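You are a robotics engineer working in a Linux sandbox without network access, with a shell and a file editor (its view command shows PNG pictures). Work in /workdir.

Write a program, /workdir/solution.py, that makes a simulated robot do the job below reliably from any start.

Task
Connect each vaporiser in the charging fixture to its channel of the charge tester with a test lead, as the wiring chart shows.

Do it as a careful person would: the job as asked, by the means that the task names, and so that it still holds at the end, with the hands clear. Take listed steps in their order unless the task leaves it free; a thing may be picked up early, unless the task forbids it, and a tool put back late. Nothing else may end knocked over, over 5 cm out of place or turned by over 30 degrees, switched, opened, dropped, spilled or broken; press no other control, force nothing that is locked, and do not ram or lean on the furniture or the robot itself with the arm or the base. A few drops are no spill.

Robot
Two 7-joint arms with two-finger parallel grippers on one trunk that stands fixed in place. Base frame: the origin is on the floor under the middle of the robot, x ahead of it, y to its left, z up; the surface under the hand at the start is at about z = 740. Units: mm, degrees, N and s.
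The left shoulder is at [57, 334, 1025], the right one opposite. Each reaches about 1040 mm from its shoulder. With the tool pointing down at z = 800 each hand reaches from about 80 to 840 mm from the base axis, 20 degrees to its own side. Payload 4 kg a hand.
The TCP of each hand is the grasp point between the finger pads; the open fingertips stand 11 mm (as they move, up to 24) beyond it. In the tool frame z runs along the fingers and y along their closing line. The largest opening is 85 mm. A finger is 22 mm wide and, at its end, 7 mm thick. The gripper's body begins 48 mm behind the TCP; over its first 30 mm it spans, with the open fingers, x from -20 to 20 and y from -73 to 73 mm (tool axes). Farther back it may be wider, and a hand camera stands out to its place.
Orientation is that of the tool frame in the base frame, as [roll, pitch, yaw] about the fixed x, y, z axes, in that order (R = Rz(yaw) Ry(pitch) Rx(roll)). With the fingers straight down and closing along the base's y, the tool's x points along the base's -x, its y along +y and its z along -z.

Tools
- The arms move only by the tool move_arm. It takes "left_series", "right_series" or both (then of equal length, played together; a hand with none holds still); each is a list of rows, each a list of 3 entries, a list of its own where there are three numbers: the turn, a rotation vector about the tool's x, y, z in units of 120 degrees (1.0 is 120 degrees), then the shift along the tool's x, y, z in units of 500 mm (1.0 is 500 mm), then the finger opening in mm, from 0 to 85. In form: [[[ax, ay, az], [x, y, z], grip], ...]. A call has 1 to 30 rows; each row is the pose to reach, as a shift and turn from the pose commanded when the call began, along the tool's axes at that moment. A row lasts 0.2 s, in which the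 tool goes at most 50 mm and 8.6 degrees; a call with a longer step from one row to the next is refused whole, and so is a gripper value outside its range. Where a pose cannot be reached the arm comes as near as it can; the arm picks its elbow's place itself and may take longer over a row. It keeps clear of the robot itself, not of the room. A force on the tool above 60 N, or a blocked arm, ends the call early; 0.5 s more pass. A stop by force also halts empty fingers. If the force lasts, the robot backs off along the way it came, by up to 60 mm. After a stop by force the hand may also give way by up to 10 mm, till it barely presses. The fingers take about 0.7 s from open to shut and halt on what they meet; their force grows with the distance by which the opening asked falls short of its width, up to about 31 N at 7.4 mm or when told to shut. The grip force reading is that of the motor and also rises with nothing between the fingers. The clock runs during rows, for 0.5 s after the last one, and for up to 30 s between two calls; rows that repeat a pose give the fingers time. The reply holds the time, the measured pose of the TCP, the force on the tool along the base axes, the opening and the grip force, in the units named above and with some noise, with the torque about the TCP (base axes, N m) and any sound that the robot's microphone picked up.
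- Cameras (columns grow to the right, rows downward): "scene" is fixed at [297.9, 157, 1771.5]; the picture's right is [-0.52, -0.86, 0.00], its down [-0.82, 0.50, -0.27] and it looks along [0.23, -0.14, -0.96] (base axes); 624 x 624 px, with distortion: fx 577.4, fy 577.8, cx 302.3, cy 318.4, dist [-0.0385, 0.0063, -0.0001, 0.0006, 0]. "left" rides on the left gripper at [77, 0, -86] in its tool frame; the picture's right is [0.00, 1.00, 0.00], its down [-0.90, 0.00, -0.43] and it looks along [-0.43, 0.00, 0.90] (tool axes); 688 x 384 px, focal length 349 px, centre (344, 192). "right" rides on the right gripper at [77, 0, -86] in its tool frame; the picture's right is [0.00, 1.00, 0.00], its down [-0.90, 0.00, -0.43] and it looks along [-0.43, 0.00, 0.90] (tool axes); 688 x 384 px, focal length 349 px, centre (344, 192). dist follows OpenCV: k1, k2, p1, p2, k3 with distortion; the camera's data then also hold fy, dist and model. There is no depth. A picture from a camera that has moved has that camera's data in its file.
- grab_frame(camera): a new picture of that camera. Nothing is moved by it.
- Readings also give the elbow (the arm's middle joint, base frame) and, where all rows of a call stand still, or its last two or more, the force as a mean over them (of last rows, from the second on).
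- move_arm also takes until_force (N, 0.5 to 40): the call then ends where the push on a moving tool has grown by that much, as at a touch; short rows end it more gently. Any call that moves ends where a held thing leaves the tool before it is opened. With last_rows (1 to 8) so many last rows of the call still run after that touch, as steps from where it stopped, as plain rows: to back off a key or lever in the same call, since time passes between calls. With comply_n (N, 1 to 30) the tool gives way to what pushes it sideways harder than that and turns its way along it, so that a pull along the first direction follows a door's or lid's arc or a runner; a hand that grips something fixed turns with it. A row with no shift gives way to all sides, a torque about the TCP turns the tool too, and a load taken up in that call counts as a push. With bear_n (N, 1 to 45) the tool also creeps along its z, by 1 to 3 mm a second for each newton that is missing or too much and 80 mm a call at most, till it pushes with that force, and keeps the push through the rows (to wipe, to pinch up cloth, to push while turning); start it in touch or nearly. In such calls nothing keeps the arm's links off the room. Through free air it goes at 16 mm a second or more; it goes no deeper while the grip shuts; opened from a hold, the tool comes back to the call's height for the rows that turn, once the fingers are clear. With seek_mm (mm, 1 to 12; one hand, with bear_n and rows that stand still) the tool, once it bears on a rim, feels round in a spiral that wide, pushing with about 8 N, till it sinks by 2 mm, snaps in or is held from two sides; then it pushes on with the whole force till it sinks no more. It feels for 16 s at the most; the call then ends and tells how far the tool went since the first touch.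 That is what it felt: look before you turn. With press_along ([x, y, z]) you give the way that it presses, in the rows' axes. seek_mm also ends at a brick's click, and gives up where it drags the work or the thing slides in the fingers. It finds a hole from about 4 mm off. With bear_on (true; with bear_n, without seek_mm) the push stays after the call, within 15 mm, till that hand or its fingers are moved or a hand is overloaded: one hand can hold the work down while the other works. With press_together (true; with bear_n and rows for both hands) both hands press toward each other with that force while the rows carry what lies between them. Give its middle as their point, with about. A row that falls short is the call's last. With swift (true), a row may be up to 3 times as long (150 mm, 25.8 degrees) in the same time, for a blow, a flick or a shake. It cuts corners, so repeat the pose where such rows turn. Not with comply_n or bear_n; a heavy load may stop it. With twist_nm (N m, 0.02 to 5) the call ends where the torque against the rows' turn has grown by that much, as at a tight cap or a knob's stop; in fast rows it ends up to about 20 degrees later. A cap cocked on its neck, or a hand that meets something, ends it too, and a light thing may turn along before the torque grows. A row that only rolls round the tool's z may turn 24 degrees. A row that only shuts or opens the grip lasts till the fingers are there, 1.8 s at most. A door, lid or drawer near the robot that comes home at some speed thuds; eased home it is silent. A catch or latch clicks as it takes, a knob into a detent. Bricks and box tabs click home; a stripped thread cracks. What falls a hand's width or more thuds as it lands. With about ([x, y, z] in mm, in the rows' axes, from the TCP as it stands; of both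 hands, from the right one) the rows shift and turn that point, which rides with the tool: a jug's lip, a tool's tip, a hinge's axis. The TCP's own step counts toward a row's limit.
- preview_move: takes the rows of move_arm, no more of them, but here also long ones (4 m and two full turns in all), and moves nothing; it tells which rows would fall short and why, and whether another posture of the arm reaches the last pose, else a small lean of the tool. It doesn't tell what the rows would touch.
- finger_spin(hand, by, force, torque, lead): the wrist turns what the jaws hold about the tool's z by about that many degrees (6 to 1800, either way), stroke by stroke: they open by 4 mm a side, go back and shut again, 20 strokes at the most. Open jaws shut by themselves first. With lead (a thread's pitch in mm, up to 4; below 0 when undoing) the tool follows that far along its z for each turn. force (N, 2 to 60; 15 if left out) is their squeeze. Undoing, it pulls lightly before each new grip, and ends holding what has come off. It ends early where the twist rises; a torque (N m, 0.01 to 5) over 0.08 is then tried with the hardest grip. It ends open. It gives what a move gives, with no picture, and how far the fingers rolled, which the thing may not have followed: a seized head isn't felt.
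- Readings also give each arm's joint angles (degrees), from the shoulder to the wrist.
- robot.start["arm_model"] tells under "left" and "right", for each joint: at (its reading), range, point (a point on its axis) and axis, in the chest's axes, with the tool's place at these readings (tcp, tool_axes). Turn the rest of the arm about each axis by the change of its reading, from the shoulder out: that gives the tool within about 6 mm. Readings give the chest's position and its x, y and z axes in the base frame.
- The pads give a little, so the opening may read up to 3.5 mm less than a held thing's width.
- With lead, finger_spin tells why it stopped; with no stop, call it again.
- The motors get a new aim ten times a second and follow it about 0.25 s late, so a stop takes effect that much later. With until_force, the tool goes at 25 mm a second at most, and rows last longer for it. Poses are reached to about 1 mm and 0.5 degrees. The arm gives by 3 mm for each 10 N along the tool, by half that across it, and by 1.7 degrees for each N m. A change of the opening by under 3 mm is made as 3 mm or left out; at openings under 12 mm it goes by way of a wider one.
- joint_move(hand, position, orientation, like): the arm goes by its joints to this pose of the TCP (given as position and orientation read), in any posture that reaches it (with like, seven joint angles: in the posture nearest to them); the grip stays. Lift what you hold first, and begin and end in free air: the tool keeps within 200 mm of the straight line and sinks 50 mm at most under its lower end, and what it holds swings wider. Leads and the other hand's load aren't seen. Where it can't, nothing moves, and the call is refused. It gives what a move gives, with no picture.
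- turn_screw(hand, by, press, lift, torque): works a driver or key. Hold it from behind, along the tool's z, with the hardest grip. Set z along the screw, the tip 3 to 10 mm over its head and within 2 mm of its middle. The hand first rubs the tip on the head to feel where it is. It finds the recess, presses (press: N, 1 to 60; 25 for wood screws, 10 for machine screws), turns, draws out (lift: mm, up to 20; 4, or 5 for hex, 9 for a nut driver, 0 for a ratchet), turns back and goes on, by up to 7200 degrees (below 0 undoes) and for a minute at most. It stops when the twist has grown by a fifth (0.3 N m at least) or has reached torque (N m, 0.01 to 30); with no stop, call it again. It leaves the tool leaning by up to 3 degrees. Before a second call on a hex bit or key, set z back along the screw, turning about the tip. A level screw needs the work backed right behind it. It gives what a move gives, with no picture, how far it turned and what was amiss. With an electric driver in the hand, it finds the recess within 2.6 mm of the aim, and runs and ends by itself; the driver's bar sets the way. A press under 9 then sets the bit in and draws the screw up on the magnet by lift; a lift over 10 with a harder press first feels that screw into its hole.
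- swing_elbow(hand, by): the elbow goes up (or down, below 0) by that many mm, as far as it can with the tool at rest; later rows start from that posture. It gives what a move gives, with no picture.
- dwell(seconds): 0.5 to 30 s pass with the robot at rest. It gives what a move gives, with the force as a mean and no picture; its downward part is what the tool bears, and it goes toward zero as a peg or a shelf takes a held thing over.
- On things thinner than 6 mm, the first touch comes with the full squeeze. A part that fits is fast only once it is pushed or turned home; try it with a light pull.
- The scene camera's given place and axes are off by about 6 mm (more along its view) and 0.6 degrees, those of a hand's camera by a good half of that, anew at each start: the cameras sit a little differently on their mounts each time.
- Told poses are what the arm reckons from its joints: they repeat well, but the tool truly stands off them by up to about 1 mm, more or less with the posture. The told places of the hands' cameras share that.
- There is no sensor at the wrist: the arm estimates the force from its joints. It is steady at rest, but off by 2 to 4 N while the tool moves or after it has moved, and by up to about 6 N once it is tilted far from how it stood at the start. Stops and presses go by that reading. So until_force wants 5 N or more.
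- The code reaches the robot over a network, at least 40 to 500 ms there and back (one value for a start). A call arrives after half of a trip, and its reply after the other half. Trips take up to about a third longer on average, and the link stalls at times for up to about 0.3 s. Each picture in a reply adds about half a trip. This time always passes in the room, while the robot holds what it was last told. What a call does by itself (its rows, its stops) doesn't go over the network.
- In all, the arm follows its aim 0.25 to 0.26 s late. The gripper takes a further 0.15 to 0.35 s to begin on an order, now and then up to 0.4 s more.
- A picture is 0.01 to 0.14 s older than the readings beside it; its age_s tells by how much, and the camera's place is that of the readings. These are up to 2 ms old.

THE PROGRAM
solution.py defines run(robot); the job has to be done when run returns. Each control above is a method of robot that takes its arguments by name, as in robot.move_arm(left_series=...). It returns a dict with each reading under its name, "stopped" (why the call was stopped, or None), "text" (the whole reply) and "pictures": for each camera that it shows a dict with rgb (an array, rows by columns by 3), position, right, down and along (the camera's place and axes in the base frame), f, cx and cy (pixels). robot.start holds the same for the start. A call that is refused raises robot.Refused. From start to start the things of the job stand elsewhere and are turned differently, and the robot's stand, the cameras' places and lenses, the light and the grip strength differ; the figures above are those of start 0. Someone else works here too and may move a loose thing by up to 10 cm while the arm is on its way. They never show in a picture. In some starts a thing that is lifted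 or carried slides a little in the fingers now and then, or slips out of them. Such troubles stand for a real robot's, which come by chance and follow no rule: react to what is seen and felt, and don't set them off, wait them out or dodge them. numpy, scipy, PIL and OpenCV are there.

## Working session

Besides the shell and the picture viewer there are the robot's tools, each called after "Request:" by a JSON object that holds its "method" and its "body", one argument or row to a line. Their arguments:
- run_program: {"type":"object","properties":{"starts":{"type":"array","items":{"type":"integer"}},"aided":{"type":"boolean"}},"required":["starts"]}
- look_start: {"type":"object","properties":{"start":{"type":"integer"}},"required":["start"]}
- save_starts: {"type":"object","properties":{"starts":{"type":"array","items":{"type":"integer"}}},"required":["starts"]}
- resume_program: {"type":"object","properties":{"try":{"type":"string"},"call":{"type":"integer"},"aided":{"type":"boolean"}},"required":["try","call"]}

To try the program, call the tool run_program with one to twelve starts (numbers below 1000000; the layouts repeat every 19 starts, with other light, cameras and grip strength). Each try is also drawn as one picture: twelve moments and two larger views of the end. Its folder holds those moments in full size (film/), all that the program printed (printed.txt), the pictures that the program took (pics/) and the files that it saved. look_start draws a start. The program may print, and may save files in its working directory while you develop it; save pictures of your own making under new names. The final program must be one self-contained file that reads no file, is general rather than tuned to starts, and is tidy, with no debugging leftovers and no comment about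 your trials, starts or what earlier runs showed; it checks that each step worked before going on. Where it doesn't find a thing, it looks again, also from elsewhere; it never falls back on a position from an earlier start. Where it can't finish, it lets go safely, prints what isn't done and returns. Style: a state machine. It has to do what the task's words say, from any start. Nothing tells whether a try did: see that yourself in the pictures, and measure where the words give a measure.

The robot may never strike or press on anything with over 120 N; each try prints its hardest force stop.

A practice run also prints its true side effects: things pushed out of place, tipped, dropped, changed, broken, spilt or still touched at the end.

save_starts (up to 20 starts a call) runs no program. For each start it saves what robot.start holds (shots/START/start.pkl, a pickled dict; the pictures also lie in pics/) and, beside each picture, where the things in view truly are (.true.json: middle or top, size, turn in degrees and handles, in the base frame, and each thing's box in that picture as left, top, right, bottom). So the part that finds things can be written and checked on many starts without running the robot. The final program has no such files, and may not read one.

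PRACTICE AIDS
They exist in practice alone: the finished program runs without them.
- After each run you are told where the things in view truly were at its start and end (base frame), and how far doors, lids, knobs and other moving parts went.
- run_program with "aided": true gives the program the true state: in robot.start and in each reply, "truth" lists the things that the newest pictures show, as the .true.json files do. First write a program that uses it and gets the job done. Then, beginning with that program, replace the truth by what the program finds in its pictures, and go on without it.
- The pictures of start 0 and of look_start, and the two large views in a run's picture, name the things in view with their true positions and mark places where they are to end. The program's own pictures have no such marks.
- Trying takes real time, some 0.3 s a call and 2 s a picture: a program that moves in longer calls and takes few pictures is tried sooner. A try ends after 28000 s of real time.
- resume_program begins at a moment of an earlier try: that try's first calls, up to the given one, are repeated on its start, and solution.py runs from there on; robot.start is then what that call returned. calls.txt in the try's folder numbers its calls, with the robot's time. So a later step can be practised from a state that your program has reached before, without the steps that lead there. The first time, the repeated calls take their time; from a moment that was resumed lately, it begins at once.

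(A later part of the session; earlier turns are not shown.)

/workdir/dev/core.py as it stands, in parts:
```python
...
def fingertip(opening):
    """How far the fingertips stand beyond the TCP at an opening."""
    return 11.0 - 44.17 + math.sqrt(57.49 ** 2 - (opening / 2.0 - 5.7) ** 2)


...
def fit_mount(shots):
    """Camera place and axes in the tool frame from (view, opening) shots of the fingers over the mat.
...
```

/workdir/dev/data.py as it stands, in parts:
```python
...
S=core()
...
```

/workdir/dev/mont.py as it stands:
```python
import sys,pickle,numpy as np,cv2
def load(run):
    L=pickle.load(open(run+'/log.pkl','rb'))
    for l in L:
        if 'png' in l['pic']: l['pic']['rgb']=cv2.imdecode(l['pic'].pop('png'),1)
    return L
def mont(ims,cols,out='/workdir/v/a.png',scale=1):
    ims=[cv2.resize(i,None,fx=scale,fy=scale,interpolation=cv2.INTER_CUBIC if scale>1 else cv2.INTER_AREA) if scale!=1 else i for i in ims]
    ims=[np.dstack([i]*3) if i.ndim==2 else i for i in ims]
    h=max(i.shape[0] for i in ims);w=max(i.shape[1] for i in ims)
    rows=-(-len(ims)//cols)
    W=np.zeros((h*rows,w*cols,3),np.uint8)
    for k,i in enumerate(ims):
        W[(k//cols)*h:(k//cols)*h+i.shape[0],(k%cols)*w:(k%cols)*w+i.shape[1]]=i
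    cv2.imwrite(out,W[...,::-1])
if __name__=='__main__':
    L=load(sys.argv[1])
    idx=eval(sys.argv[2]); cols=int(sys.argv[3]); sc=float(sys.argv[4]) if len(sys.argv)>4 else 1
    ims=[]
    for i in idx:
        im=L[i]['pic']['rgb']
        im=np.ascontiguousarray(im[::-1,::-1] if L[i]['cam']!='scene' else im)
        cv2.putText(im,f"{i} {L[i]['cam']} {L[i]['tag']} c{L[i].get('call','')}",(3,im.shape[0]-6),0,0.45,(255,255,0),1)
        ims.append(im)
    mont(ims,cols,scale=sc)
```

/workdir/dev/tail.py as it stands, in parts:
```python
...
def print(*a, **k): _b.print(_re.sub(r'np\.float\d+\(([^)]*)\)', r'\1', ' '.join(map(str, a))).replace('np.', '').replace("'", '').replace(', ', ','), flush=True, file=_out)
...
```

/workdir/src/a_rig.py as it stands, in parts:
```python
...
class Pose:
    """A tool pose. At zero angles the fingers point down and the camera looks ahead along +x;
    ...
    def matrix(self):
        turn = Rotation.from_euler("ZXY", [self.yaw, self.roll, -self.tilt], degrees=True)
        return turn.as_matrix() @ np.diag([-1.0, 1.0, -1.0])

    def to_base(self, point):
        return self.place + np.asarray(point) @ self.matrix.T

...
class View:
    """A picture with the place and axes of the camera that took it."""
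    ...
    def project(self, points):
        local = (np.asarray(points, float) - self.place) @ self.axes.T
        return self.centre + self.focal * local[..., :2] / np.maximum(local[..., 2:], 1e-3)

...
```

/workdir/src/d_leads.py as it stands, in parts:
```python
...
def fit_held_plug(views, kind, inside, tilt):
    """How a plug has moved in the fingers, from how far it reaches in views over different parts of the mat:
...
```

Request:
{"method": "run_program", "body": {
  "starts": [57,58,59,60,61,62,63,64,65,66]
}}

```text
start 57: the program ran to its end; ended at 317 s after 243 calls; force stops 0; side effects: none; picture: runs/036_start57/film.png
truly, at the start (base frame, mm): test lead middle [401.0, -39.0, 742.0]; small plug middle [362.0, 185.0, 744.0], turned 5.0 degrees; large plug middle [435.0, -266.0, 744.0], turned -171.0 degrees; test lead middle [374.0, -26.0, 743.0]; small plug middle [403.0, 201.0, 744.0], turned 0.0 degrees; large plug middle [357.0, -256.0, 744.0], turned 174.0 degrees; test lead middle [454.0, -13.0, 742.0]; small plug middle [437.0, 215.0, 744.0], turned 5.0 degrees; large plug middle [473.0, -244.0, 744.0], turned -176.0 degrees; test lead middle [505.0, 63.0, 742.0]; small plug middle [503.0, 291.0, 744.0], turned 0.0 degrees; large plug middle [506.0, -168.0, 744.0], turned -180.0 degrees; test lead middle [538.0, -1.0, 742.0]; small plug middle [556.0, 227.0, 744.0], turned -5.0 degrees; large plug middle [520.0, -231.0, 744.0], turned 175.0 degrees; pink vaporiser middle [592.0, -365.0, 795.0], turned -96.0 degrees
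truly, at the end (base frame, mm): test lead middle [490.0, 118.0, 757.0]; small plug middle [594.0, 238.0, 780.0], turned -90.0 degrees; large plug middle [594.0, -11.0, 780.0], turned -90.0 degrees; test lead middle [513.0, 118.0, 760.0]; small plug middle [594.0, 286.0, 780.0], turned -90.0 degrees; large plug middle [594.0, -53.0, 780.0], turned -90.0 degrees; test lead middle [511.0, 31.0, 760.0]; small plug middle [594.0, 190.0, 780.0], turned -90.0 degrees; large plug middle [594.0, -137.0, 780.0], turned -90.0 degrees; test lead middle [509.0, -17.0, 758.0]; small plug middle [594.0, 142.0, 780.0], turned -90.0 degrees; large plug middle [594.0, -179.0, 780.0], turned -90.0 degrees; test lead middle [483.0, 1.0, 753.0]; small plug middle [594.0, 94.0, 780.0], turned -90.0 degrees; large plug middle [594.0, -95.0, 780.0], turned -90.0 degrees; pink vaporiser middle [592.0, -365.0, 795.0], turned -96.0 degrees

start 58: the program ran to its end; ended at 351 s after 274 calls; force stops 0; side effects: none; picture: runs/036_start58/film.png
truly, at the start (base frame, mm): test lead middle [254.0, 26.0, 742.0]; small plug middle [273.0, 254.0, 744.0], turned -5.0 degrees; large plug middle [236.0, -204.0, 744.0], turned 175.0 degrees; test lead middle [340.0, -35.0, 742.0]; small plug middle [372.0, 191.0, 744.0], turned -5.0 degrees; large plug middle [310.0, -263.0, 744.0], turned 172.0 degrees; test lead middle [348.0, -53.0, 743.0]; small plug middle [324.0, 171.0, 744.0], turned -7.0 degrees; large plug middle [421.0, -271.0, 745.0], turned -166.0 degrees; test lead middle [413.0, 49.0, 743.0]; small plug middle [471.0, 270.0, 744.0], turned -12.0 degrees; large plug middle [346.0, -171.0, 745.0], turned 163.0 degrees; test lead middle [423.0, -47.0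, 742.0]; small plug middle [478.0, 176.0, 744.0], turned -14.0 degrees; large plug middle [369.0, -271.0, 744.0], turned 172.0 degrees; pink vaporiser middle [492.0, -365.0, 795.0], turned -96.0 degrees
truly, at the end (base frame, mm): test lead middle [414.0, 121.0, 764.0]; small plug middle [494.0, 286.0, 780.0], turned -90.0 degrees; large plug middle [494.0, -53.0, 780.0], turned -90.0 degrees; test lead middle [391.0, 118.0, 756.0]; small plug middle [494.0, 238.0, 780.0], turned -90.0 degrees; large plug middle [494.0, -11.0, 780.0], turned -90.0 degrees; test lead middle [409.0, -16.0, 754.0]; small plug middle [494.0, 142.0, 780.0], turned -90.0 degrees; large plug middle [494.0, -179.0, 780.0], turned -90.0 degrees; test lead middle [411.0, 30.0, 757.0]; small plug middle [494.0, 190.0, 780.0], turned -90.0 degrees; large plug middle [494.0, -137.0, 780.0], turned -90.0 degrees; test lead middle [390.0, -12.0, 754.0]; small plug middle [494.0, 94.0, 780.0], turned -90.0 degrees; large plug middle [494.0, -95.0, 780.0], turned -90.0 degrees; pink vaporiser middle [492.0, -365.0, 795.0], turned -96.0 degrees

start 59: the program ran to its end; ended at 344 s after 281 calls; force stops 0; side effects: none; picture: runs/036_start59/film.png
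truly, at the start (base frame, mm): test lead middle [308.0, -151.0, 742.0]; small plug middle [276.0, 76.0, 744.0], turned 8.0 degrees; large plug middle [341.0, -379.0, 744.0], turned -172.0 degrees; test lead middle [386.0, -156.0, 742.0]; small plug middle [341.0, 68.0, 744.0], turned 12.0 degrees; large plug middle [430.0, -382.0, 744.0], turned -169.0 degrees; test lead middle [366.0, -46.0, 743.0]; small plug middle [344.0, 175.0, 744.0], turned 16.0 degrees; large plug middle [383.0, -265.0, 744.0], turned -156.0 degrees; test lead middle [476.0, -119.0, 743.0]; small plug middle [485.0, 106.0, 744.0], turned 1.0 degrees; large plug middle [503.0, -342.0, 744.0], turned -163.0 degrees; test lead middle [475.0, -37.0, 742.0]; small plug middle [441.0, 186.0, 744.0], turned 2.0 degrees; large plug middle [508.0, -262.0, 744.0], turned -177.0 degrees; pink vaporiser middle [542.0, -465.0, 795.0], turned -96.0 degrees
truly, at the end (base frame, mm): test lead middle [463.0, 21.0, 763.0]; small plug middle [544.0, 186.0, 780.0], turned -90.0 degrees; large plug middle [544.0, -153.0, 780.0], turned -90.0 degrees; test lead middle [459.0, -67.0, 759.0]; small plug middle [544.0, 90.0, 780.0], turned -90.0 degrees; large plug middle [544.0, -237.0, 780.0], turned -90.0 degrees; test lead middle [453.0, -6.0, 755.0]; small plug middle [544.0, 138.0, 780.0], turned -91.0 degrees; large plug middle [544.0, -111.0, 780.0], turned -90.0 degrees; test lead middle [433.0, -101.0, 753.0]; small plug middle [544.0, -6.0, 780.0], turned -90.0 degrees; large plug middle [544.0, -195.0, 780.0], turned -90.0 degrees; test lead middle [458.0, -118.0, 757.0]; small plug middle [543.0, 42.0, 779.0], turned -89.0 degrees; large plug middle [544.0, -279.0, 780.0], turned -90.0 degrees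; pink vaporiser middle [542.0, -465.0, 795.0], turned -96.0 degrees

start 60: the program ran to its end; ended at 314 s after 259 calls; force stops 0; side effects: none; picture: runs/036_start60/film.png
truly, at the start (base frame, mm): test lead middle [385.0, -6.0, 742.0]; small plug middle [382.0, 223.0, 744.0], turned 1.0 degrees; large plug middle [389.0, -237.0, 744.0], turned -179.0 degrees; test lead middle [448.0, -56.0, 742.0]; small plug middle [451.0, 173.0, 744.0], turned -1.0 degrees; large plug middle [446.0, -287.0, 744.0], turned 179.0 degrees; test lead middle [486.0, -19.0, 742.0]; small plug middle [487.0, 209.0, 744.0], turned 0.0 degrees; large plug middle [486.0, -250.0, 744.0], turned 180.0 degrees; test lead middle [552.0, -115.0, 742.0]; small plug middle [536.0, 113.0, 744.0], turned 4.0 degrees; large plug middle [568.0, -345.0, 744.0], turned -176.0 degrees; test lead middle [628.0, -103.0, 742.0]; small plug middle [617.0, 125.0, 744.0], turned 2.0 degrees; large plug middle [637.0, -334.0, 744.0], turned -178.0 degrees; pink vaporiser middle [642.0, -415.0, 795.0], turned -96.0 degrees
truly, at the end (base frame, mm): test lead middle [562.0, 70.0, 766.0]; small plug middle [644.0, 236.0, 780.0], turned -90.0 degrees; large plug middle [644.0, -103.0, 780.0], turned -90.0 degrees; test lead middle [541.0, 68.0, 756.0]; small plug middle [644.0, 188.0, 780.0], turned -90.0 degrees; large plug middle [644.0, -61.0, 780.0], turned -90.0 degrees; test lead middle [560.0, -20.0, 761.0]; small plug middle [644.0, 140.0, 780.0], turned -89.0 degrees; large plug middle [644.0, -187.0, 780.0], turned -90.0 degrees; test lead middle [558.0, -66.0, 759.0]; small plug middle [644.0, 92.0, 780.0], turned -89.0 degrees; large plug middle [644.0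, -229.0, 780.0], turned -90.0 degrees; test lead middle [533.0, -49.0, 754.0]; small plug middle [644.0, 44.0, 780.0], turned -91.0 degrees; large plug middle [644.0, -145.0, 780.0], turned -89.0 degrees; pink vaporiser middle [642.0, -415.0, 795.0], turned -96.0 degrees

start 61: the program ran to its end; ended at 387 s after 291 calls; force stops 0; side effects: none; picture: runs/036_start61/film.png
truly, at the start (base frame, mm): test lead middle [352.0, -7.0, 742.0]; small plug middle [343.0, 221.0, 744.0], turned 2.0 degrees; large plug middle [361.0, -238.0, 744.0], turned -178.0 degrees; test lead middle [397.0, -16.0, 742.0]; small plug middle [392.0, 213.0, 744.0], turned 2.0 degrees; large plug middle [404.0, -247.0, 744.0], turned -179.0 degrees; test lead middle [443.0, 17.0, 742.0]; small plug middle [433.0, 245.0, 744.0], turned 3.0 degrees; large plug middle [456.0, -214.0, 744.0], turned -177.0 degrees; test lead middle [590.0, -98.0, 742.0]; small plug middle [583.0, 130.0, 746.0], turned 7.0 degrees; large plug middle [592.0, -329.0, 744.0], turned -177.0 degrees; test lead middle [572.0, -23.0, 742.0]; small plug middle [571.0, 205.0, 744.0], turned 1.0 degrees; large plug middle [570.0, -253.0, 744.0], turned 179.0 degrees; folded work shirt middle [616.0, 508.0, 769.0], turned -89.0 degrees
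truly, at the end (base frame, mm): test lead middle [513.0, 70.0, 765.0]; small plug middle [594.0, 236.0, 780.0], turned -90.0 degrees; large plug middle [594.0, -103.0, 780.0], turned -90.0 degrees; test lead middle [491.0, 68.0, 756.0]; small plug middle [594.0, 188.0, 780.0], turned -90.0 degrees; large plug middle [594.0, -61.0, 780.0], turned -90.0 degrees; test lead middle [510.0, -20.0, 760.0]; small plug middle [594.0, 140.0, 780.0], turned -90.0 degrees; large plug middle [594.0, -187.0, 780.0], turned -90.0 degrees; test lead middle [484.0, -52.0, 753.0]; small plug middle [594.0, 44.0, 780.0], turned -90.0 degrees; large plug middle [594.0, -145.0, 780.0], turned -90.0 degrees; test lead middle [507.0, -68.0, 758.0]; small plug middle [594.0, 92.0, 780.0], turned -89.0 degrees; large plug middle [594.0, -229.0, 780.0], turned -90.0 degrees; pink vaporiser middle [592.0, -415.0, 795.0], turned -96.0 degrees

start 62: the program ran to its end; ended at 328 s after 267 calls; force stops 0; side effects: none; picture: runs/036_start62/film.png
truly, at the start (base frame, mm): test lead middle [324.0, -125.0, 744.0]; small plug middle [336.0, 97.0, 745.0], turned -18.0 degrees; large plug middle [333.0, -352.0, 744.0], turned -177.0 degrees; test lead middle [302.0, -34.0, 742.0]; small plug middle [298.0, 194.0, 744.0], turned 1.0 degrees; large plug middle [307.0, -265.0, 744.0], turned -179.0 degrees; test lead middle [334.0, -46.0, 743.0]; small plug middle [328.0, 181.0, 744.0], turned 1.0 degrees; large plug middle [344.0, -275.0, 745.0], turned -177.0 degrees; test lead middle [368.0, -25.0, 742.0]; small plug middle [362.0, 204.0, 744.0], turned 2.0 degrees; large plug middle [374.0, -256.0, 744.0], turned -178.0 degrees; test lead middle [456.0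, -23.0, 742.0]; small plug middle [474.0, 205.0, 744.0], turned -5.0 degrees; large plug middle [437.0, -253.0, 744.0], turned 175.0 degrees; pink vaporiser middle [492.0, -465.0, 795.0], turned -96.0 degrees
truly, at the end (base frame, mm): test lead middle [390.0, 19.0, 757.0]; small plug middle [494.0, 138.0, 780.0], turned -90.0 degrees; large plug middle [494.0, -111.0, 780.0], turned -90.0 degrees; test lead middle [411.0, 20.0, 765.0]; small plug middle [494.0, 186.0, 780.0], turned -90.0 degrees; large plug middle [494.0, -153.0, 780.0], turned -90.0 degrees; test lead middle [411.0, -69.0, 761.0]; small plug middle [494.0, 90.0, 780.0], turned -90.0 degrees; large plug middle [494.0, -237.0, 780.0], turned -90.0 degrees; test lead middle [409.0, -115.0, 759.0]; small plug middle [494.0, 42.0, 780.0], turned -90.0 degrees; large plug middle [494.0, -279.0, 780.0], turned -90.0 degrees; test lead middle [385.0, -89.0, 754.0]; small plug middle [494.0, -6.0, 780.0], turned -90.0 degrees; large plug middle [494.0, -195.0, 780.0], turned -90.0 degrees; pink vaporiser middle [492.0, -465.0, 795.0], turned -96.0 degrees

start 63: the program ran to its end; ended at 412 s after 320 calls; force stops 0; side effects: none; picture: runs/036_start63/film.png
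truly, at the start (base frame, mm): test lead middle [330.0, 94.0, 742.0]; small plug middle [329.0, 323.0, 744.0], turned 0.0 degrees; large plug middle [331.0, -137.0, 744.0], turned -180.0 degrees; test lead middle [395.0, 131.0, 742.0]; small plug middle [401.0, 360.0, 744.0], turned -1.0 degrees; large plug middle [391.0, -100.0, 744.0], turned 179.0 degrees; test lead middle [478.0, 85.0, 742.0]; small plug middle [475.0, 313.0, 744.0], turned 1.0 degrees; large plug middle [481.0, -146.0, 744.0], turned -179.0 degrees; test lead middle [540.0, 74.0, 742.0]; small plug middle [513.0, 302.0, 744.0], turned 7.0 degrees; large plug middle [568.0, -155.0, 744.0], turned -169.0 degrees; test lead middle [567.0, 146.0, 742.0]; small plug middle [563.0, 375.0, 744.0], turned 1.0 degrees; large plug middle [576.0, -85.0, 744.0], turned -174.0 degrees; folded work shirt middle [615.0, 658.0, 769.0], turned -89.0 degrees
truly, at the end (base frame, mm): test lead middle [511.0, 221.0, 764.0]; small plug middle [594.0, 386.0, 780.0], turned -90.0 degrees; large plug middle [594.0, 47.0, 779.0], turned -90.0 degrees; test lead middle [490.0, 219.0, 756.0]; small plug middle [594.0, 338.0, 780.0], turned -90.0 degrees; large plug middle [594.0, 89.0, 779.0], turned -90.0 degrees; test lead middle [510.0, 131.0, 760.0]; small plug middle [594.0, 290.0, 780.0], turned -89.0 degrees; large plug middle [594.0, -37.0, 780.0], turned -90.0 degrees; test lead middle [508.0, 84.0, 759.0]; small plug middle [594.0, 242.0, 780.0], turned -90.0 degrees; large plug middle [594.0, -79.0, 780.0], turned -90.0 degrees; test lead middle [483.0, 100.0, 754.0]; small plug middle [594.0, 194.0, 780.0], turned -90.0 degrees; large plug middle [594.0, 5.0, 780.0], turned -90.0 degrees; pink vaporiser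 middle [592.0, -265.0, 795.0], turned -96.0 degrees

start 64: the program ran to its end; ended at 461 s after 310 calls; force stops 0; side effects: none; picture: runs/036_start64/film.png
truly, at the start (base frame, mm): test lead middle [481.0, 17.0, 742.0]; small plug middle [520.0, 240.0, 744.0], turned -2.0 degrees; large plug middle [447.0, -211.0, 744.0], turned 170.0 degrees; test lead middle [503.0, -4.0, 743.0]; small plug middle [445.0, 217.0, 744.0], turned 16.0 degrees; large plug middle [562.0, -227.0, 744.0], turned -167.0 degrees; test lead middle [627.0, -18.0, 743.0]; small plug middle [646.0, 209.0, 746.0], turned -6.0 degrees; large plug middle [617.0, -249.0, 744.0], turned 177.0 degrees; test lead middle [537.0, 89.0, 743.0]; small plug middle [557.0, 316.0, 744.0], turned -5.0 degrees; large plug middle [517.0, -141.0, 745.0], turned 174.0 degrees; test lead middle [643.0, 47.0, 743.0]; small plug middle [632.0, 275.0, 744.0], turned 3.0 degrees; large plug middle [654.0, -183.0, 744.0], turned -177.0 degrees; pink vaporiser middle [642.0, -315.0, 795.0], turned -96.0 degrees
truly, at the end (base frame, mm): test lead middle [540.0, 171.0, 758.0]; small plug middle [644.0, 288.0, 780.0], turned -90.0 degrees; large plug middle [644.0, 39.0, 780.0], turned -90.0 degrees; test lead middle [559.0, 82.0, 759.0]; small plug middle [644.0, 240.0, 780.0], turned -89.0 degrees; large plug middle [644.0, -86.0, 780.0], turned -91.0 degrees; test lead middle [539.0, 52.0, 753.0]; small plug middle [644.0, 144.0, 780.0], turned -91.0 degrees; large plug middle [644.0, -45.0, 780.0], turned -90.0 degrees; test lead middle [566.0, 167.0, 757.0]; small plug middle [644.0, 336.0, 780.0], turned -90.0 degrees; large plug middle [644.0, -3.0, 780.0], turned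 -90.0 degrees; test lead middle [558.0, 33.0, 758.0]; small plug middle [644.0, 192.0, 780.0], turned -90.0 degrees; large plug middle [644.0, -129.0, 780.0], turned -90.0 degrees; pink vaporiser middle [642.0, -315.0, 795.0], turned -96.0 degrees

start 65: the program ran to its end; ended at 424 s after 284 calls; force stops 0; side effects: none; picture: runs/036_start65/film.png
truly, at the start (base frame, mm): test lead middle [451.0, 70.0, 742.0]; small plug middle [459.0, 296.0, 746.0], turned -7.0 degrees; large plug middle [448.0, -159.0, 744.0], turned 179.0 degrees; test lead middle [403.0, 103.0, 742.0]; small plug middle [399.0, 332.0, 744.0], turned 1.0 degrees; large plug middle [408.0, -128.0, 744.0], turned -179.0 degrees; test lead middle [533.0, 66.0, 742.0]; small plug middle [562.0, 293.0, 744.0], turned -7.0 degrees; large plug middle [506.0, -163.0, 744.0], turned 173.0 degrees; test lead middle [463.0, 141.0, 743.0]; small plug middle [468.0, 368.0, 744.0], turned -1.0 degrees; large plug middle [464.0, -89.0, 745.0], turned -177.0 degrees; test lead middle [567.0, 166.0, 742.0]; small plug middle [577.0, 395.0, 744.0], turned -3.0 degrees; large plug middle [554.0, -64.0, 744.0], turned 177.0 degrees; pink vaporiser middle [592.0, -265.0, 795.0], turned -96.0 degrees
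truly, at the end (base frame, mm): test lead middle [490.0, 218.0, 756.0]; small plug middle [594.0, 338.0, 780.0], turned -89.0 degrees; large plug middle [594.0, 89.0, 780.0], turned -90.0 degrees; test lead middle [512.0, 221.0, 764.0]; small plug middle [594.0, 386.0, 780.0], turned -90.0 degrees; large plug middle [594.0, 47.0, 780.0], turned -90.0 degrees; test lead middle [485.0, 107.0, 754.0]; small plug middle [594.0, 194.0, 780.0], turned -90.0 degrees; large plug middle [594.0, 5.0, 780.0], turned -90.0 degrees; test lead middle [510.0, 128.0, 762.0]; small plug middle [594.0, 290.0, 780.0], turned -89.0 degrees; large plug middle [594.0, -37.0, 780.0], turned -90.0 degrees; test lead middle [507.0, 83.0, 759.0]; small plug middle [594.0, 242.0, 780.0], turned -89.0 degrees; large plug middle [594.0, -79.0, 780.0], turned -90.0 degrees; pink vaporiser middle [592.0, -265.0, 795.0], turned -96.0 degrees

start 66: the program ran to its end; ended at 736 s after 631 calls; force stops 0; side effects: none; picture: runs/036_start66/film.png
truly, at the start (base frame, mm): test lead middle [358.0, -81.0, 743.0]; small plug middle [318.0, 144.0, 744.0], turned 11.0 degrees; large plug middle [401.0, -307.0, 744.0], turned -170.0 degrees; test lead middle [344.0, -13.0, 742.0]; small plug middle [343.0, 214.0, 744.0], turned -1.0 degrees; large plug middle [338.0, -242.0, 744.0], turned -180.0 degrees; test lead middle [387.0, -9.0, 742.0]; small plug middle [382.0, 220.0, 744.0], turned 1.0 degrees; large plug middle [409.0, -239.0, 744.0], turned -167.0 degrees; test lead middle [450.0, -97.0, 742.0]; small plug middle [430.0, 131.0, 744.0], turned 5.0 degrees; large plug middle [470.0, -327.0, 744.0], turned -175.0 degrees; test lead middle [479.0, -11.0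, 742.0]; small plug middle [481.0, 218.0, 744.0], turned -1.0 degrees; large plug middle [475.0, -242.0, 744.0], turned 179.0 degrees; pink vaporiser middle [542.0, -415.0, 795.0], turned -96.0 degrees
truly, at the end (base frame, mm): test lead middle [459.0, -19.0, 761.0]; small plug middle [544.0, 140.0, 780.0], turned -89.0 degrees; large plug middle [544.0, -187.0, 780.0], turned -90.0 degrees; test lead middle [462.0, 69.0, 768.0]; small plug middle [544.0, 236.0, 780.0], turned -90.0 degrees; large plug middle [544.0, -103.0, 780.0], turned -90.0 degrees; test lead middle [440.0, 66.0, 758.0]; small plug middle [544.0, 188.0, 780.0], turned -89.0 degrees; large plug middle [544.0, -61.0, 780.0], turned -90.0 degrees; test lead middle [458.0, -65.0, 759.0]; small plug middle [544.0, 92.0, 780.0], turned -89.0 degrees; large plug middle [544.0, -229.0, 780.0], turned -90.0 degrees; test lead middle [435.0, -43.0, 754.0]; small plug middle [544.0, 44.0, 780.0], turned -90.0 degrees; large plug middle [544.0, -145.0, 780.0], turned -90.0 degrees; pink vaporiser middle [542.0, -415.0, 795.0], turned -96.0 degrees
```

```bash
cd /workdir; for d in runs/036_*; do echo "$d printed: $(cat $d/printed.txt | head -c 300) pics: $(ls $d/pics/*.png | wc -l)"; done; ls runs/036_start66 runs/036_start66/film; ls runs/036_start66/pics/*.png | xargs -n1 basename | tr '\n' ' '
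```

```text
runs/036_start57 printed:  pics: 77
runs/036_start58 printed:  pics: 88
runs/036_start59 printed:  pics: 94
runs/036_start60 printed:  pics: 84
runs/036_start61 printed:  pics: 94
runs/036_start62 printed:  pics: 86
runs/036_start63 printed:  pics: 99
runs/036_start64 printed:  pics: 96
runs/036_start65 printed:  pics: 93
runs/036_start66 printed:  pics: 177
runs/036_start66:
calls.txt
film
film.png
pics
printed.txt
solution.py

runs/036_start66/film:
00_0s.png
01_43s.png
02_66s.png
03_102s.png
04_145s.png
05_184s.png
06_255s.png
07_314s.png
08_436s.png
09_596s.png
10_663s.png
11_736s.png
000_left.png 000_right.png 000_scene.png 004_left.png 008_left.png 009_right.png 011_left.png 012_right.png 016_left.png 017_right.png 019_right.png 023_left.png 024_right.png 027_left.png 028_right.png 030_left.png 031_right.png 034_left.png 035_right.png 050_left.png 051_right.png 053_right.png 064_right.png 074_left.png 075_right.png 077_left.png 078_right.png 080_left.png 081_right.png 084_left.png 085_right.png 088_left.png 089_right.png 112_left.png 113_right.png 116_left.png 117_right.png 119_left.png 120_right.png 122_left.png 123_right.png 126_left.png 127_right.png 140_left.png 141_right.png 151_right.png 160_left.png 161_right.png 164_left.png 165_right.png 167_left.png 168_right.png 170_left.png 171_right.png 174_left.png 175_right.png 189_left.png 190_right.png 200_right.png 211_left.png 212_right.png 214_left.png 215_right.png 217_left.png 218_right.png 220_left.png 221_right.png 223_left.png 224_right.png 239_left.png 240_right.png 242_right.png 244_right.png 254_right.png 256_right.png 258_right.png 268_right.png 270_right.png 272_right.png 290_right.png 292_right.png 294_right.png 342_left.png 343_right.png 345_left.png 346_right.png 348_left.png 349_right.png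 351_left.png 352_right.png 355_left.png 356_right.png 377_left.png 378_right.png 380_left.png 381_right.png 383_left.png 384_right.png 386_left.png 387_right.png 389_left.png 390_right.png 404_left.png 405_right.png 407_left.png 408_right.png 410_left.png 411_right.png 422_left.png 423_right.png 425_left.png 426_right.png 428_left.png 429_right.png 431_left.png 432_right.png 434_left.png 435_right.png 449_left.png 450_right.png 452_right.png 454_right.png 461_right.png 463_right.png 465_right.png 475_right.png 477_right.png 479_right.png 499_right.png 501_right.png 503_right.png 548_left.png 549_right.png 551_left.png 552_right.png 554_left.png 555_right.png 557_left.png 558_right.png 561_left.png 562_right.png 572_left.png 573_right.png 575_left.png 576_right.png 578_left.png 579_right.png 589_left.png 590_right.png 592_left.png 593_right.png 595_left.png 596_right.png 598_left.png 599_right.png 601_left.png 602_right.png 615_left.png 616_right.png 618_right.png 626_right.png 628_right.png 637_left.png 638_right.png 640_left.png 641_right.png 643_left.png 644_right.png 646_left.png 647_right.png 649_left.png 650_right.png 662_left.png 663_right.png 672_right.png 680_left.png 681_right.png 
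```

View /workdir/runs/036_start66/film.png

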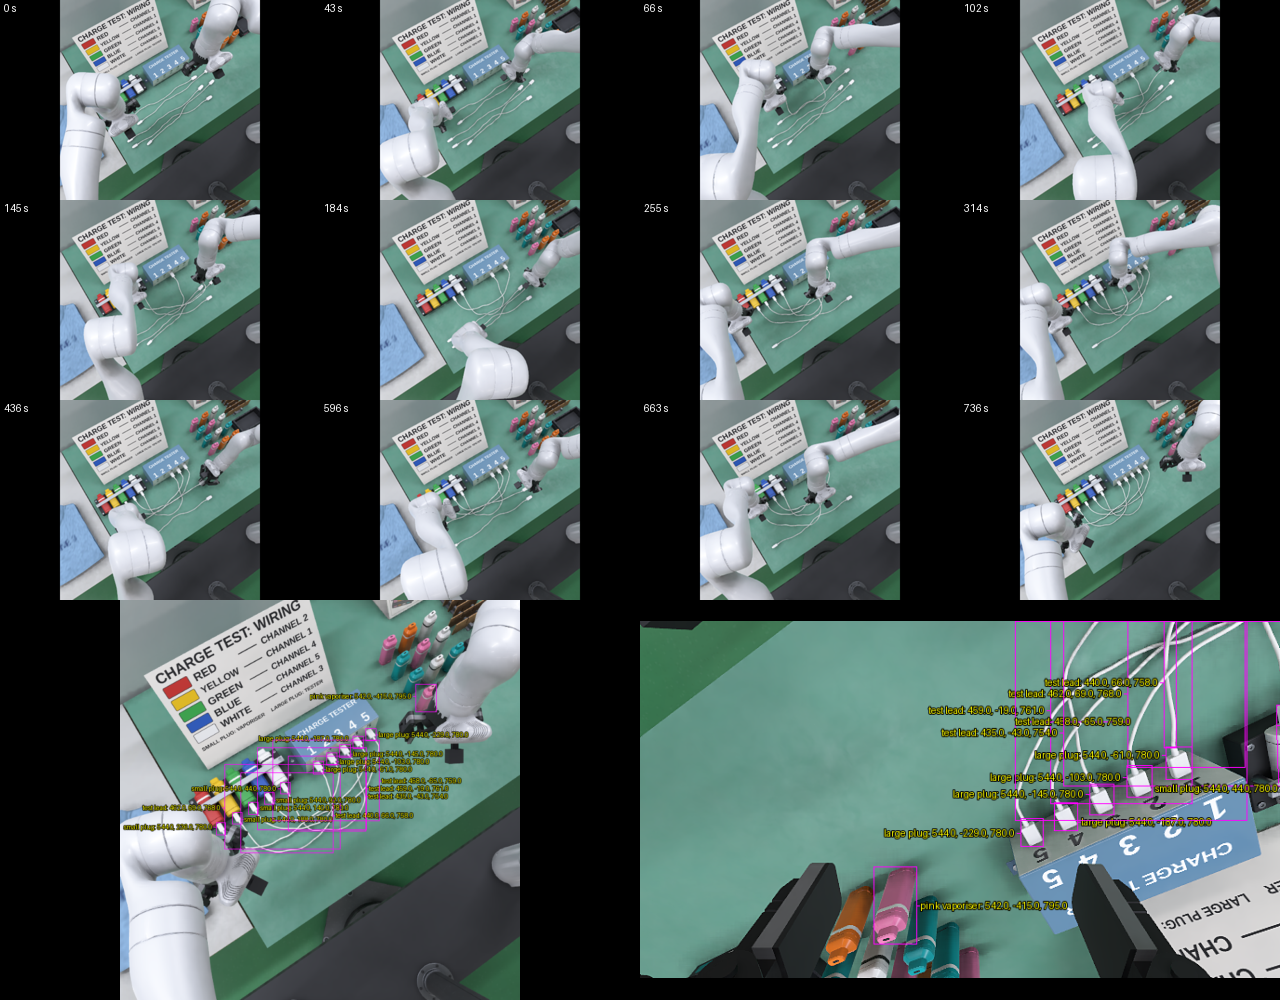

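```bash
cd /workdir && cat > /tmp/m66.py <<'EOF'
import cv2,numpy as np,sys
d=sys.argv[1]; names=sys.argv[2:]
T=[]
for n in names:
    im=cv2.imread(f'{d}/pics/{n}.png')[150:384,254:434]
    im=cv2.resize(im,None,fx=1.15,fy=1.15,interpolation=cv2.INTER_CUBIC); cv2.putText(im,n,(3,14),0,0.5,(0,255,255),1); T.append(im)
while len(T)%6: T.append(T[0]*0)
cv2.imwrite('v/a.png',np.vstack([np.hstack(T[i:i+6]) for i in range(0,len(T),6)]))
EOF
python3 /tmp/m66.py runs/036_start66 141_right 151_right 240_right 242_right 244_right 254_right 256_right 258_right 268_right 272_right 290_right 294_right 450_right 452_right 454_right 461_right 465_right 475_right 479_right 499_right 503_right 616_right 618_right 628_right; head -c 600 runs/036_start66/pics/240_right.json; sed -n 205,235p runs/036_start66/calls.txt | tr '\n' ';'
```

```text
{"position": [362.3, -61.2, 962.4], "right": [-0.0052, 1.0, 0.0043], "down": [0.9636, 0.0039, 0.2672], "along": [0.2672, 0.0055, -0.9636], "f": 348.6, "cx": 344.0, "cy": 192.0, "age_s": 0.045}205 236.7 s move_arm;206 238.2 s move_arm;207 241.8 s move_arm;208 241.9 s grab_frame;209 242.0 s grab_frame;210 243.0 s move_arm;211 243.1 s grab_frame;212 244.2 s move_arm;213 244.2 s grab_frame;214 246.0 s move_arm;215 246.8 s move_arm;216 247.6 s move_arm;217 248.3 s move_arm;218 252.0 s move_arm;219 253.2 s move_arm;220 254.9 s move_arm;221 256.1 s move_arm;222 256.2 s grab_frame;223 257.2 s move_arm;224 257.3 s grab_frame;225 258.3 s move_arm;226 258.4 s grab_frame;227 260.1 s move_arm;228 260.8 s move_arm;229 261.6 s move_arm;230 262.4 s move_arm;231 265.2 s move_arm;232 265.9 s move_arm;233 267.9 s move_arm;234 268.9 s move_arm;235 269.0 s grab_frame;
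```

View /workdir/v/a.png

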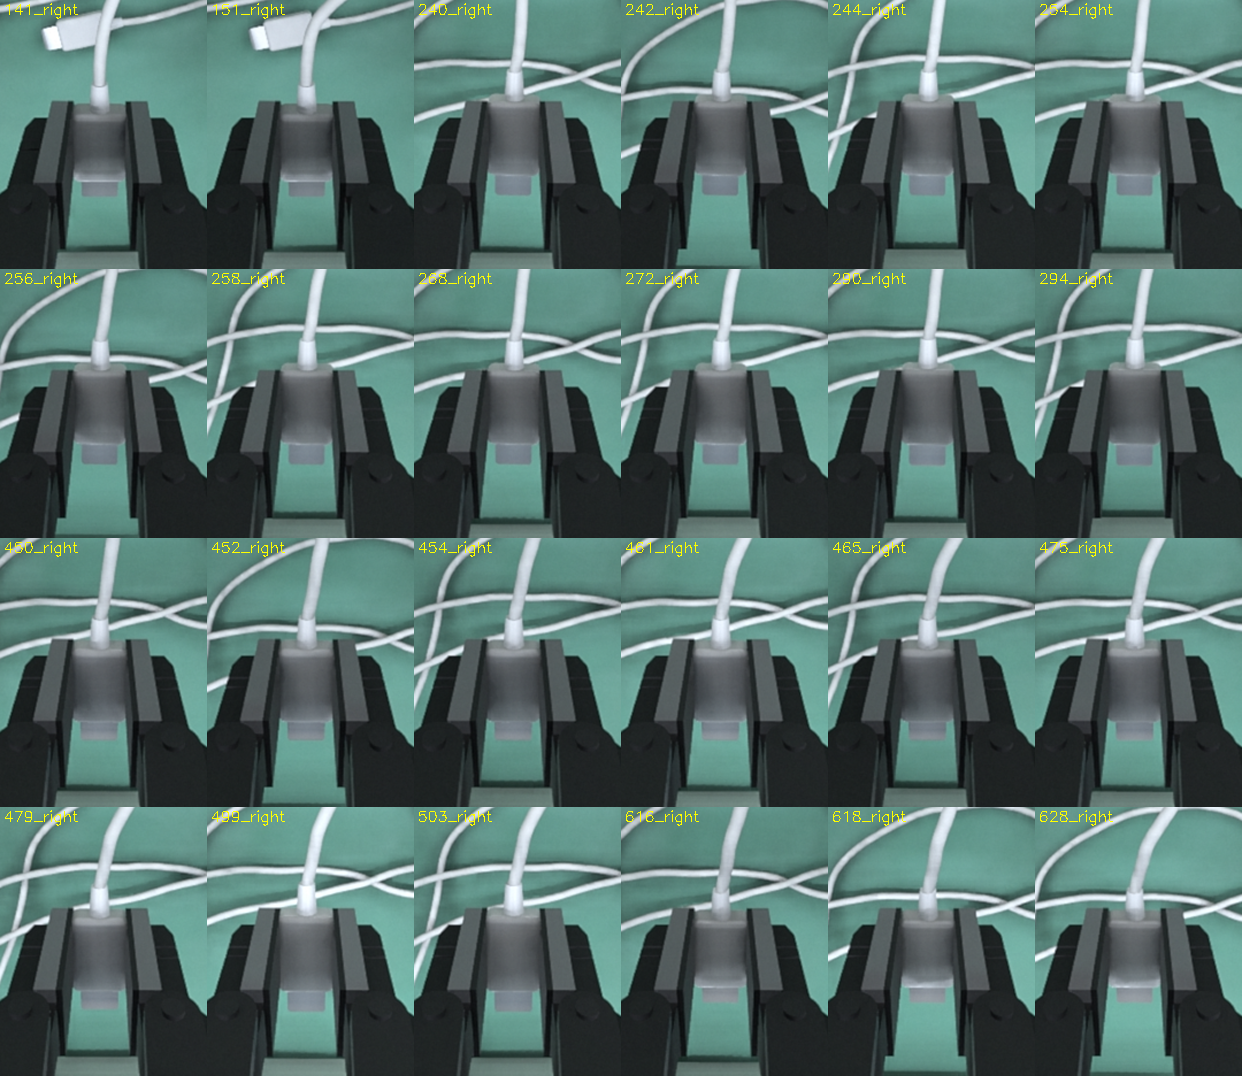

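```bash
cd /workdir && cp solution.py /workdir/dev/final_v1.py && ./build 1 9 16 && python3 - <<'EOF'
import cv2,numpy as np
d='runs/036_start66/pics/'
T=[]
for n in ['224_right','435_right','602_right','127_right']:
    im=cv2.imread(d+n+'.png')[60:330,194:494]; im=cv2.resize(im,None,fx=2,fy=2,interpolation=cv2.INTER_CUBIC); cv2.putText(im,n,(3,14),0,0.5,(0,255,255),1); T.append(im)
cv2.imwrite('v/a.png',np.vstack([np.hstack(T[:2]),np.hstack(T[2:])]))
EOF
```

```text
(no output)
```

View /workdir/v/a.png

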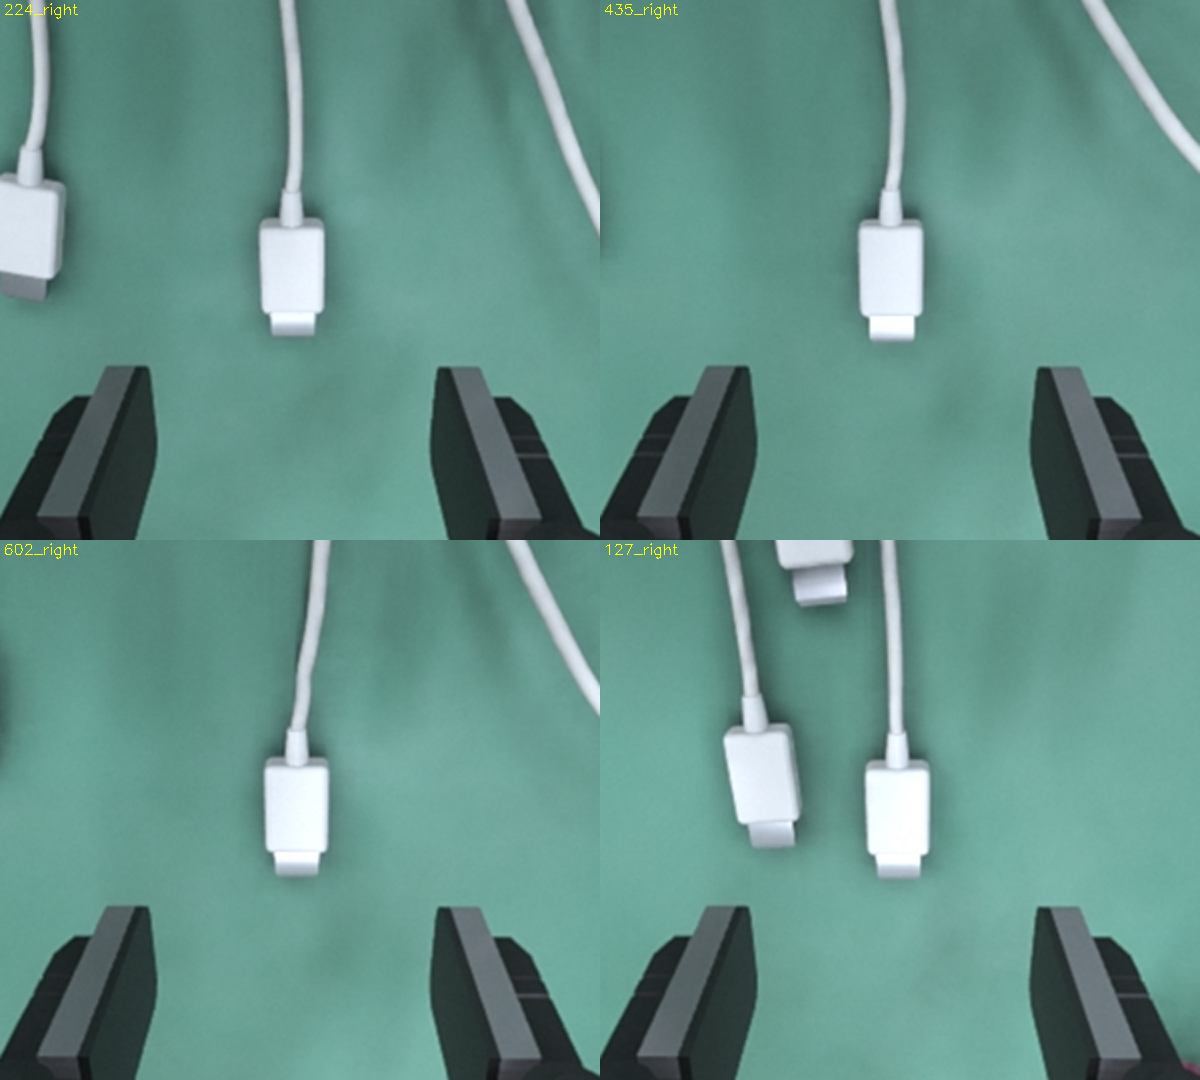

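Request:
{"method": "run_program", "body": {
  "starts": [66],
  "aided": true
}}

```text
start 66: the program ran to its end; ended at 303 s after 245 calls; force stops 0; side effects: none; picture: runs/037_start66/film.png
truly, at the start (base frame, mm): test lead middle [358.0, -81.0, 743.0]; small plug middle [318.0, 144.0, 744.0], turned 11.0 degrees; large plug middle [401.0, -307.0, 744.0], turned -170.0 degrees; test lead middle [344.0, -13.0, 742.0]; small plug middle [343.0, 214.0, 744.0], turned -1.0 degrees; large plug middle [338.0, -242.0, 744.0], turned -180.0 degrees; test lead middle [387.0, -9.0, 742.0]; small plug middle [382.0, 220.0, 744.0], turned 1.0 degrees; large plug middle [409.0, -239.0, 744.0], turned -167.0 degrees; test lead middle [450.0, -97.0, 742.0]; small plug middle [430.0, 131.0, 744.0], turned 5.0 degrees; large plug middle [470.0, -327.0, 744.0], turned -175.0 degrees; test lead middle [479.0, -11.0, 742.0]; small plug middle [481.0, 218.0, 744.0], turned -1.0 degrees; large plug middle [475.0, -242.0, 744.0], turned 179.0 degrees; pink vaporiser middle [542.0, -415.0, 795.0], turned -96.0 degrees
truly, at the end (base frame, mm): test lead middle [460.0, -19.0, 761.0]; small plug middle [544.0, 140.0, 780.0], turned -90.0 degrees; large plug middle [544.0, -187.0, 780.0], turned -90.0 degrees; test lead middle [462.0, 71.0, 766.0]; small plug middle [544.0, 236.0, 780.0], turned -90.0 degrees; large plug middle [544.0, -103.0, 780.0], turned -90.0 degrees; test lead middle [441.0, 64.0, 756.0]; small plug middle [544.0, 188.0, 780.0], turned -90.0 degrees; large plug middle [544.0, -61.0, 780.0], turned -90.0 degrees; test lead middle [458.0, -66.0, 759.0]; small plug middle [544.0, 92.0, 780.0], turned -90.0 degrees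; large plug middle [544.0, -229.0, 780.0], turned -90.0 degrees; test lead middle [435.0, -47.0, 754.0]; small plug middle [544.0, 44.0, 780.0], turned -90.0 degrees; large plug middle [544.0, -145.0, 780.0], turned -90.0 degrees; pink vaporiser middle [542.0, -415.0, 795.0], turned -96.0 degrees
```

```bash
cd /workdir && cat > /tmp/g66.py <<'EOF'
from data import *
import json
from scipy.spatial.transform import Rotation
def pview(d,n,mount=None,opening=85.):
    j=json.load(open(f'{d}/pics/{n}.json')); rgb=cv2.imread(f'{d}/pics/{n}.png')[...,::-1].copy()
    A=np.array([j['right'],j['down'],j['along']]); M=(np.linalg.inv(S.CAMERA_AXES)@A).T
    M=Rotation.from_matrix(M).as_matrix()
    yaw,roll,lean=Rotation.from_matrix(M@np.diag([-1.,1,-1])).as_euler('ZXY',degrees=True)
    pose=S.Pose(np.array(j['position'])-M@S.CAMERA_PLACE,yaw,-lean,roll)
    pl,ax=mount or (S.CAMERA_PLACE,S.CAMERA_AXES)
    return S.View(rgb,pose.to_base(pl),ax@pose.matrix.T,j['f'],np.array([j['cx'],j['cy']])-0.5,pose,opening)
if __name__=='__main__':
    d='runs/036_start66'
    m=S.fit_mount([(pview(d,'009_right'),30.),(pview(d,'012_right'),85.)]); print(m[0])
    inside=np.array([-4.,0,S.fingertip(17)+0.7-4.5])
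    for g in ([141],[151],[240,242,244],[254,256,258],[268,270,272],[290,292,294],[450,452,454],[461,463,465],[475,477,479],[499,501,503],[616,618],[626,628]):
        vs=[pview(d,'%03d_right'%k,m,17.) for k in g]
        print(g,S.fit_held_plug(vs,S.LARGE,inside,0.0))
    T=[]
    for k in (141,244,294,454,479,503,618):
        v=pview(d,'%03d_right'%k,m,17.); c=v.project(v.tool.to_base(inside)); x,y=int(c[0]),int(c[1])
        im=cv2.resize(v.rgb[y-85:y+55,x-30:x+30],None,fx=3.5*1,fy=3.5*1,interpolation=cv2.INTER_CUBIC); T.append(np.clip(im*1.35,0,255).astype(np.uint8))
    mont(T,7)
EOF
./py /tmp/g66.py
```

```text
[ 77.66   1.4  -80.39]
[141] (array([0.21, 0.25, 0.1 ]), np.float64(0.5111537150032888))
[151] (array([0.21, 0.25, 0.1 ]), np.float64(0.5111537150032746))
[240, 242, 244] (array([ 2.1,  1.8, -9.2]), np.float64(3.611229507857786))
[254, 256, 258] (array([ 2.1,  1.8, -9.2]), np.float64(3.6112295078577716))
[268, 270, 272] (array([  2.28,   1.89, -10.25]), np.float64(3.8612295078577716))
[290, 292, 294] (array([  2.33,   1.72, -12.68]), np.float64(3.8612295078577716))
[450, 452, 454] (array([ 0.51,  0.23, -8.82]), np.float64(1.9888462849967254))
[461, 463, 465] (array([ 0.51,  0.23, -8.82]), np.float64(1.9888462849967112))
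[475, 477, 479] (array([ 0.51,  0.19, -9.55]), np.float64(2.2388462849967254))
[499, 501, 503] (array([  0.9 ,   0.24, -14.06]), np.float64(2.9888462849967112))
[616, 618] (array([ 0.5 ,  0.55, -0.24]), np.float64(1.0111537150032888))
[626, 628] (array([ 0.5 ,  0.55, -0.24]), np.float64(1.0111537150032746))
```

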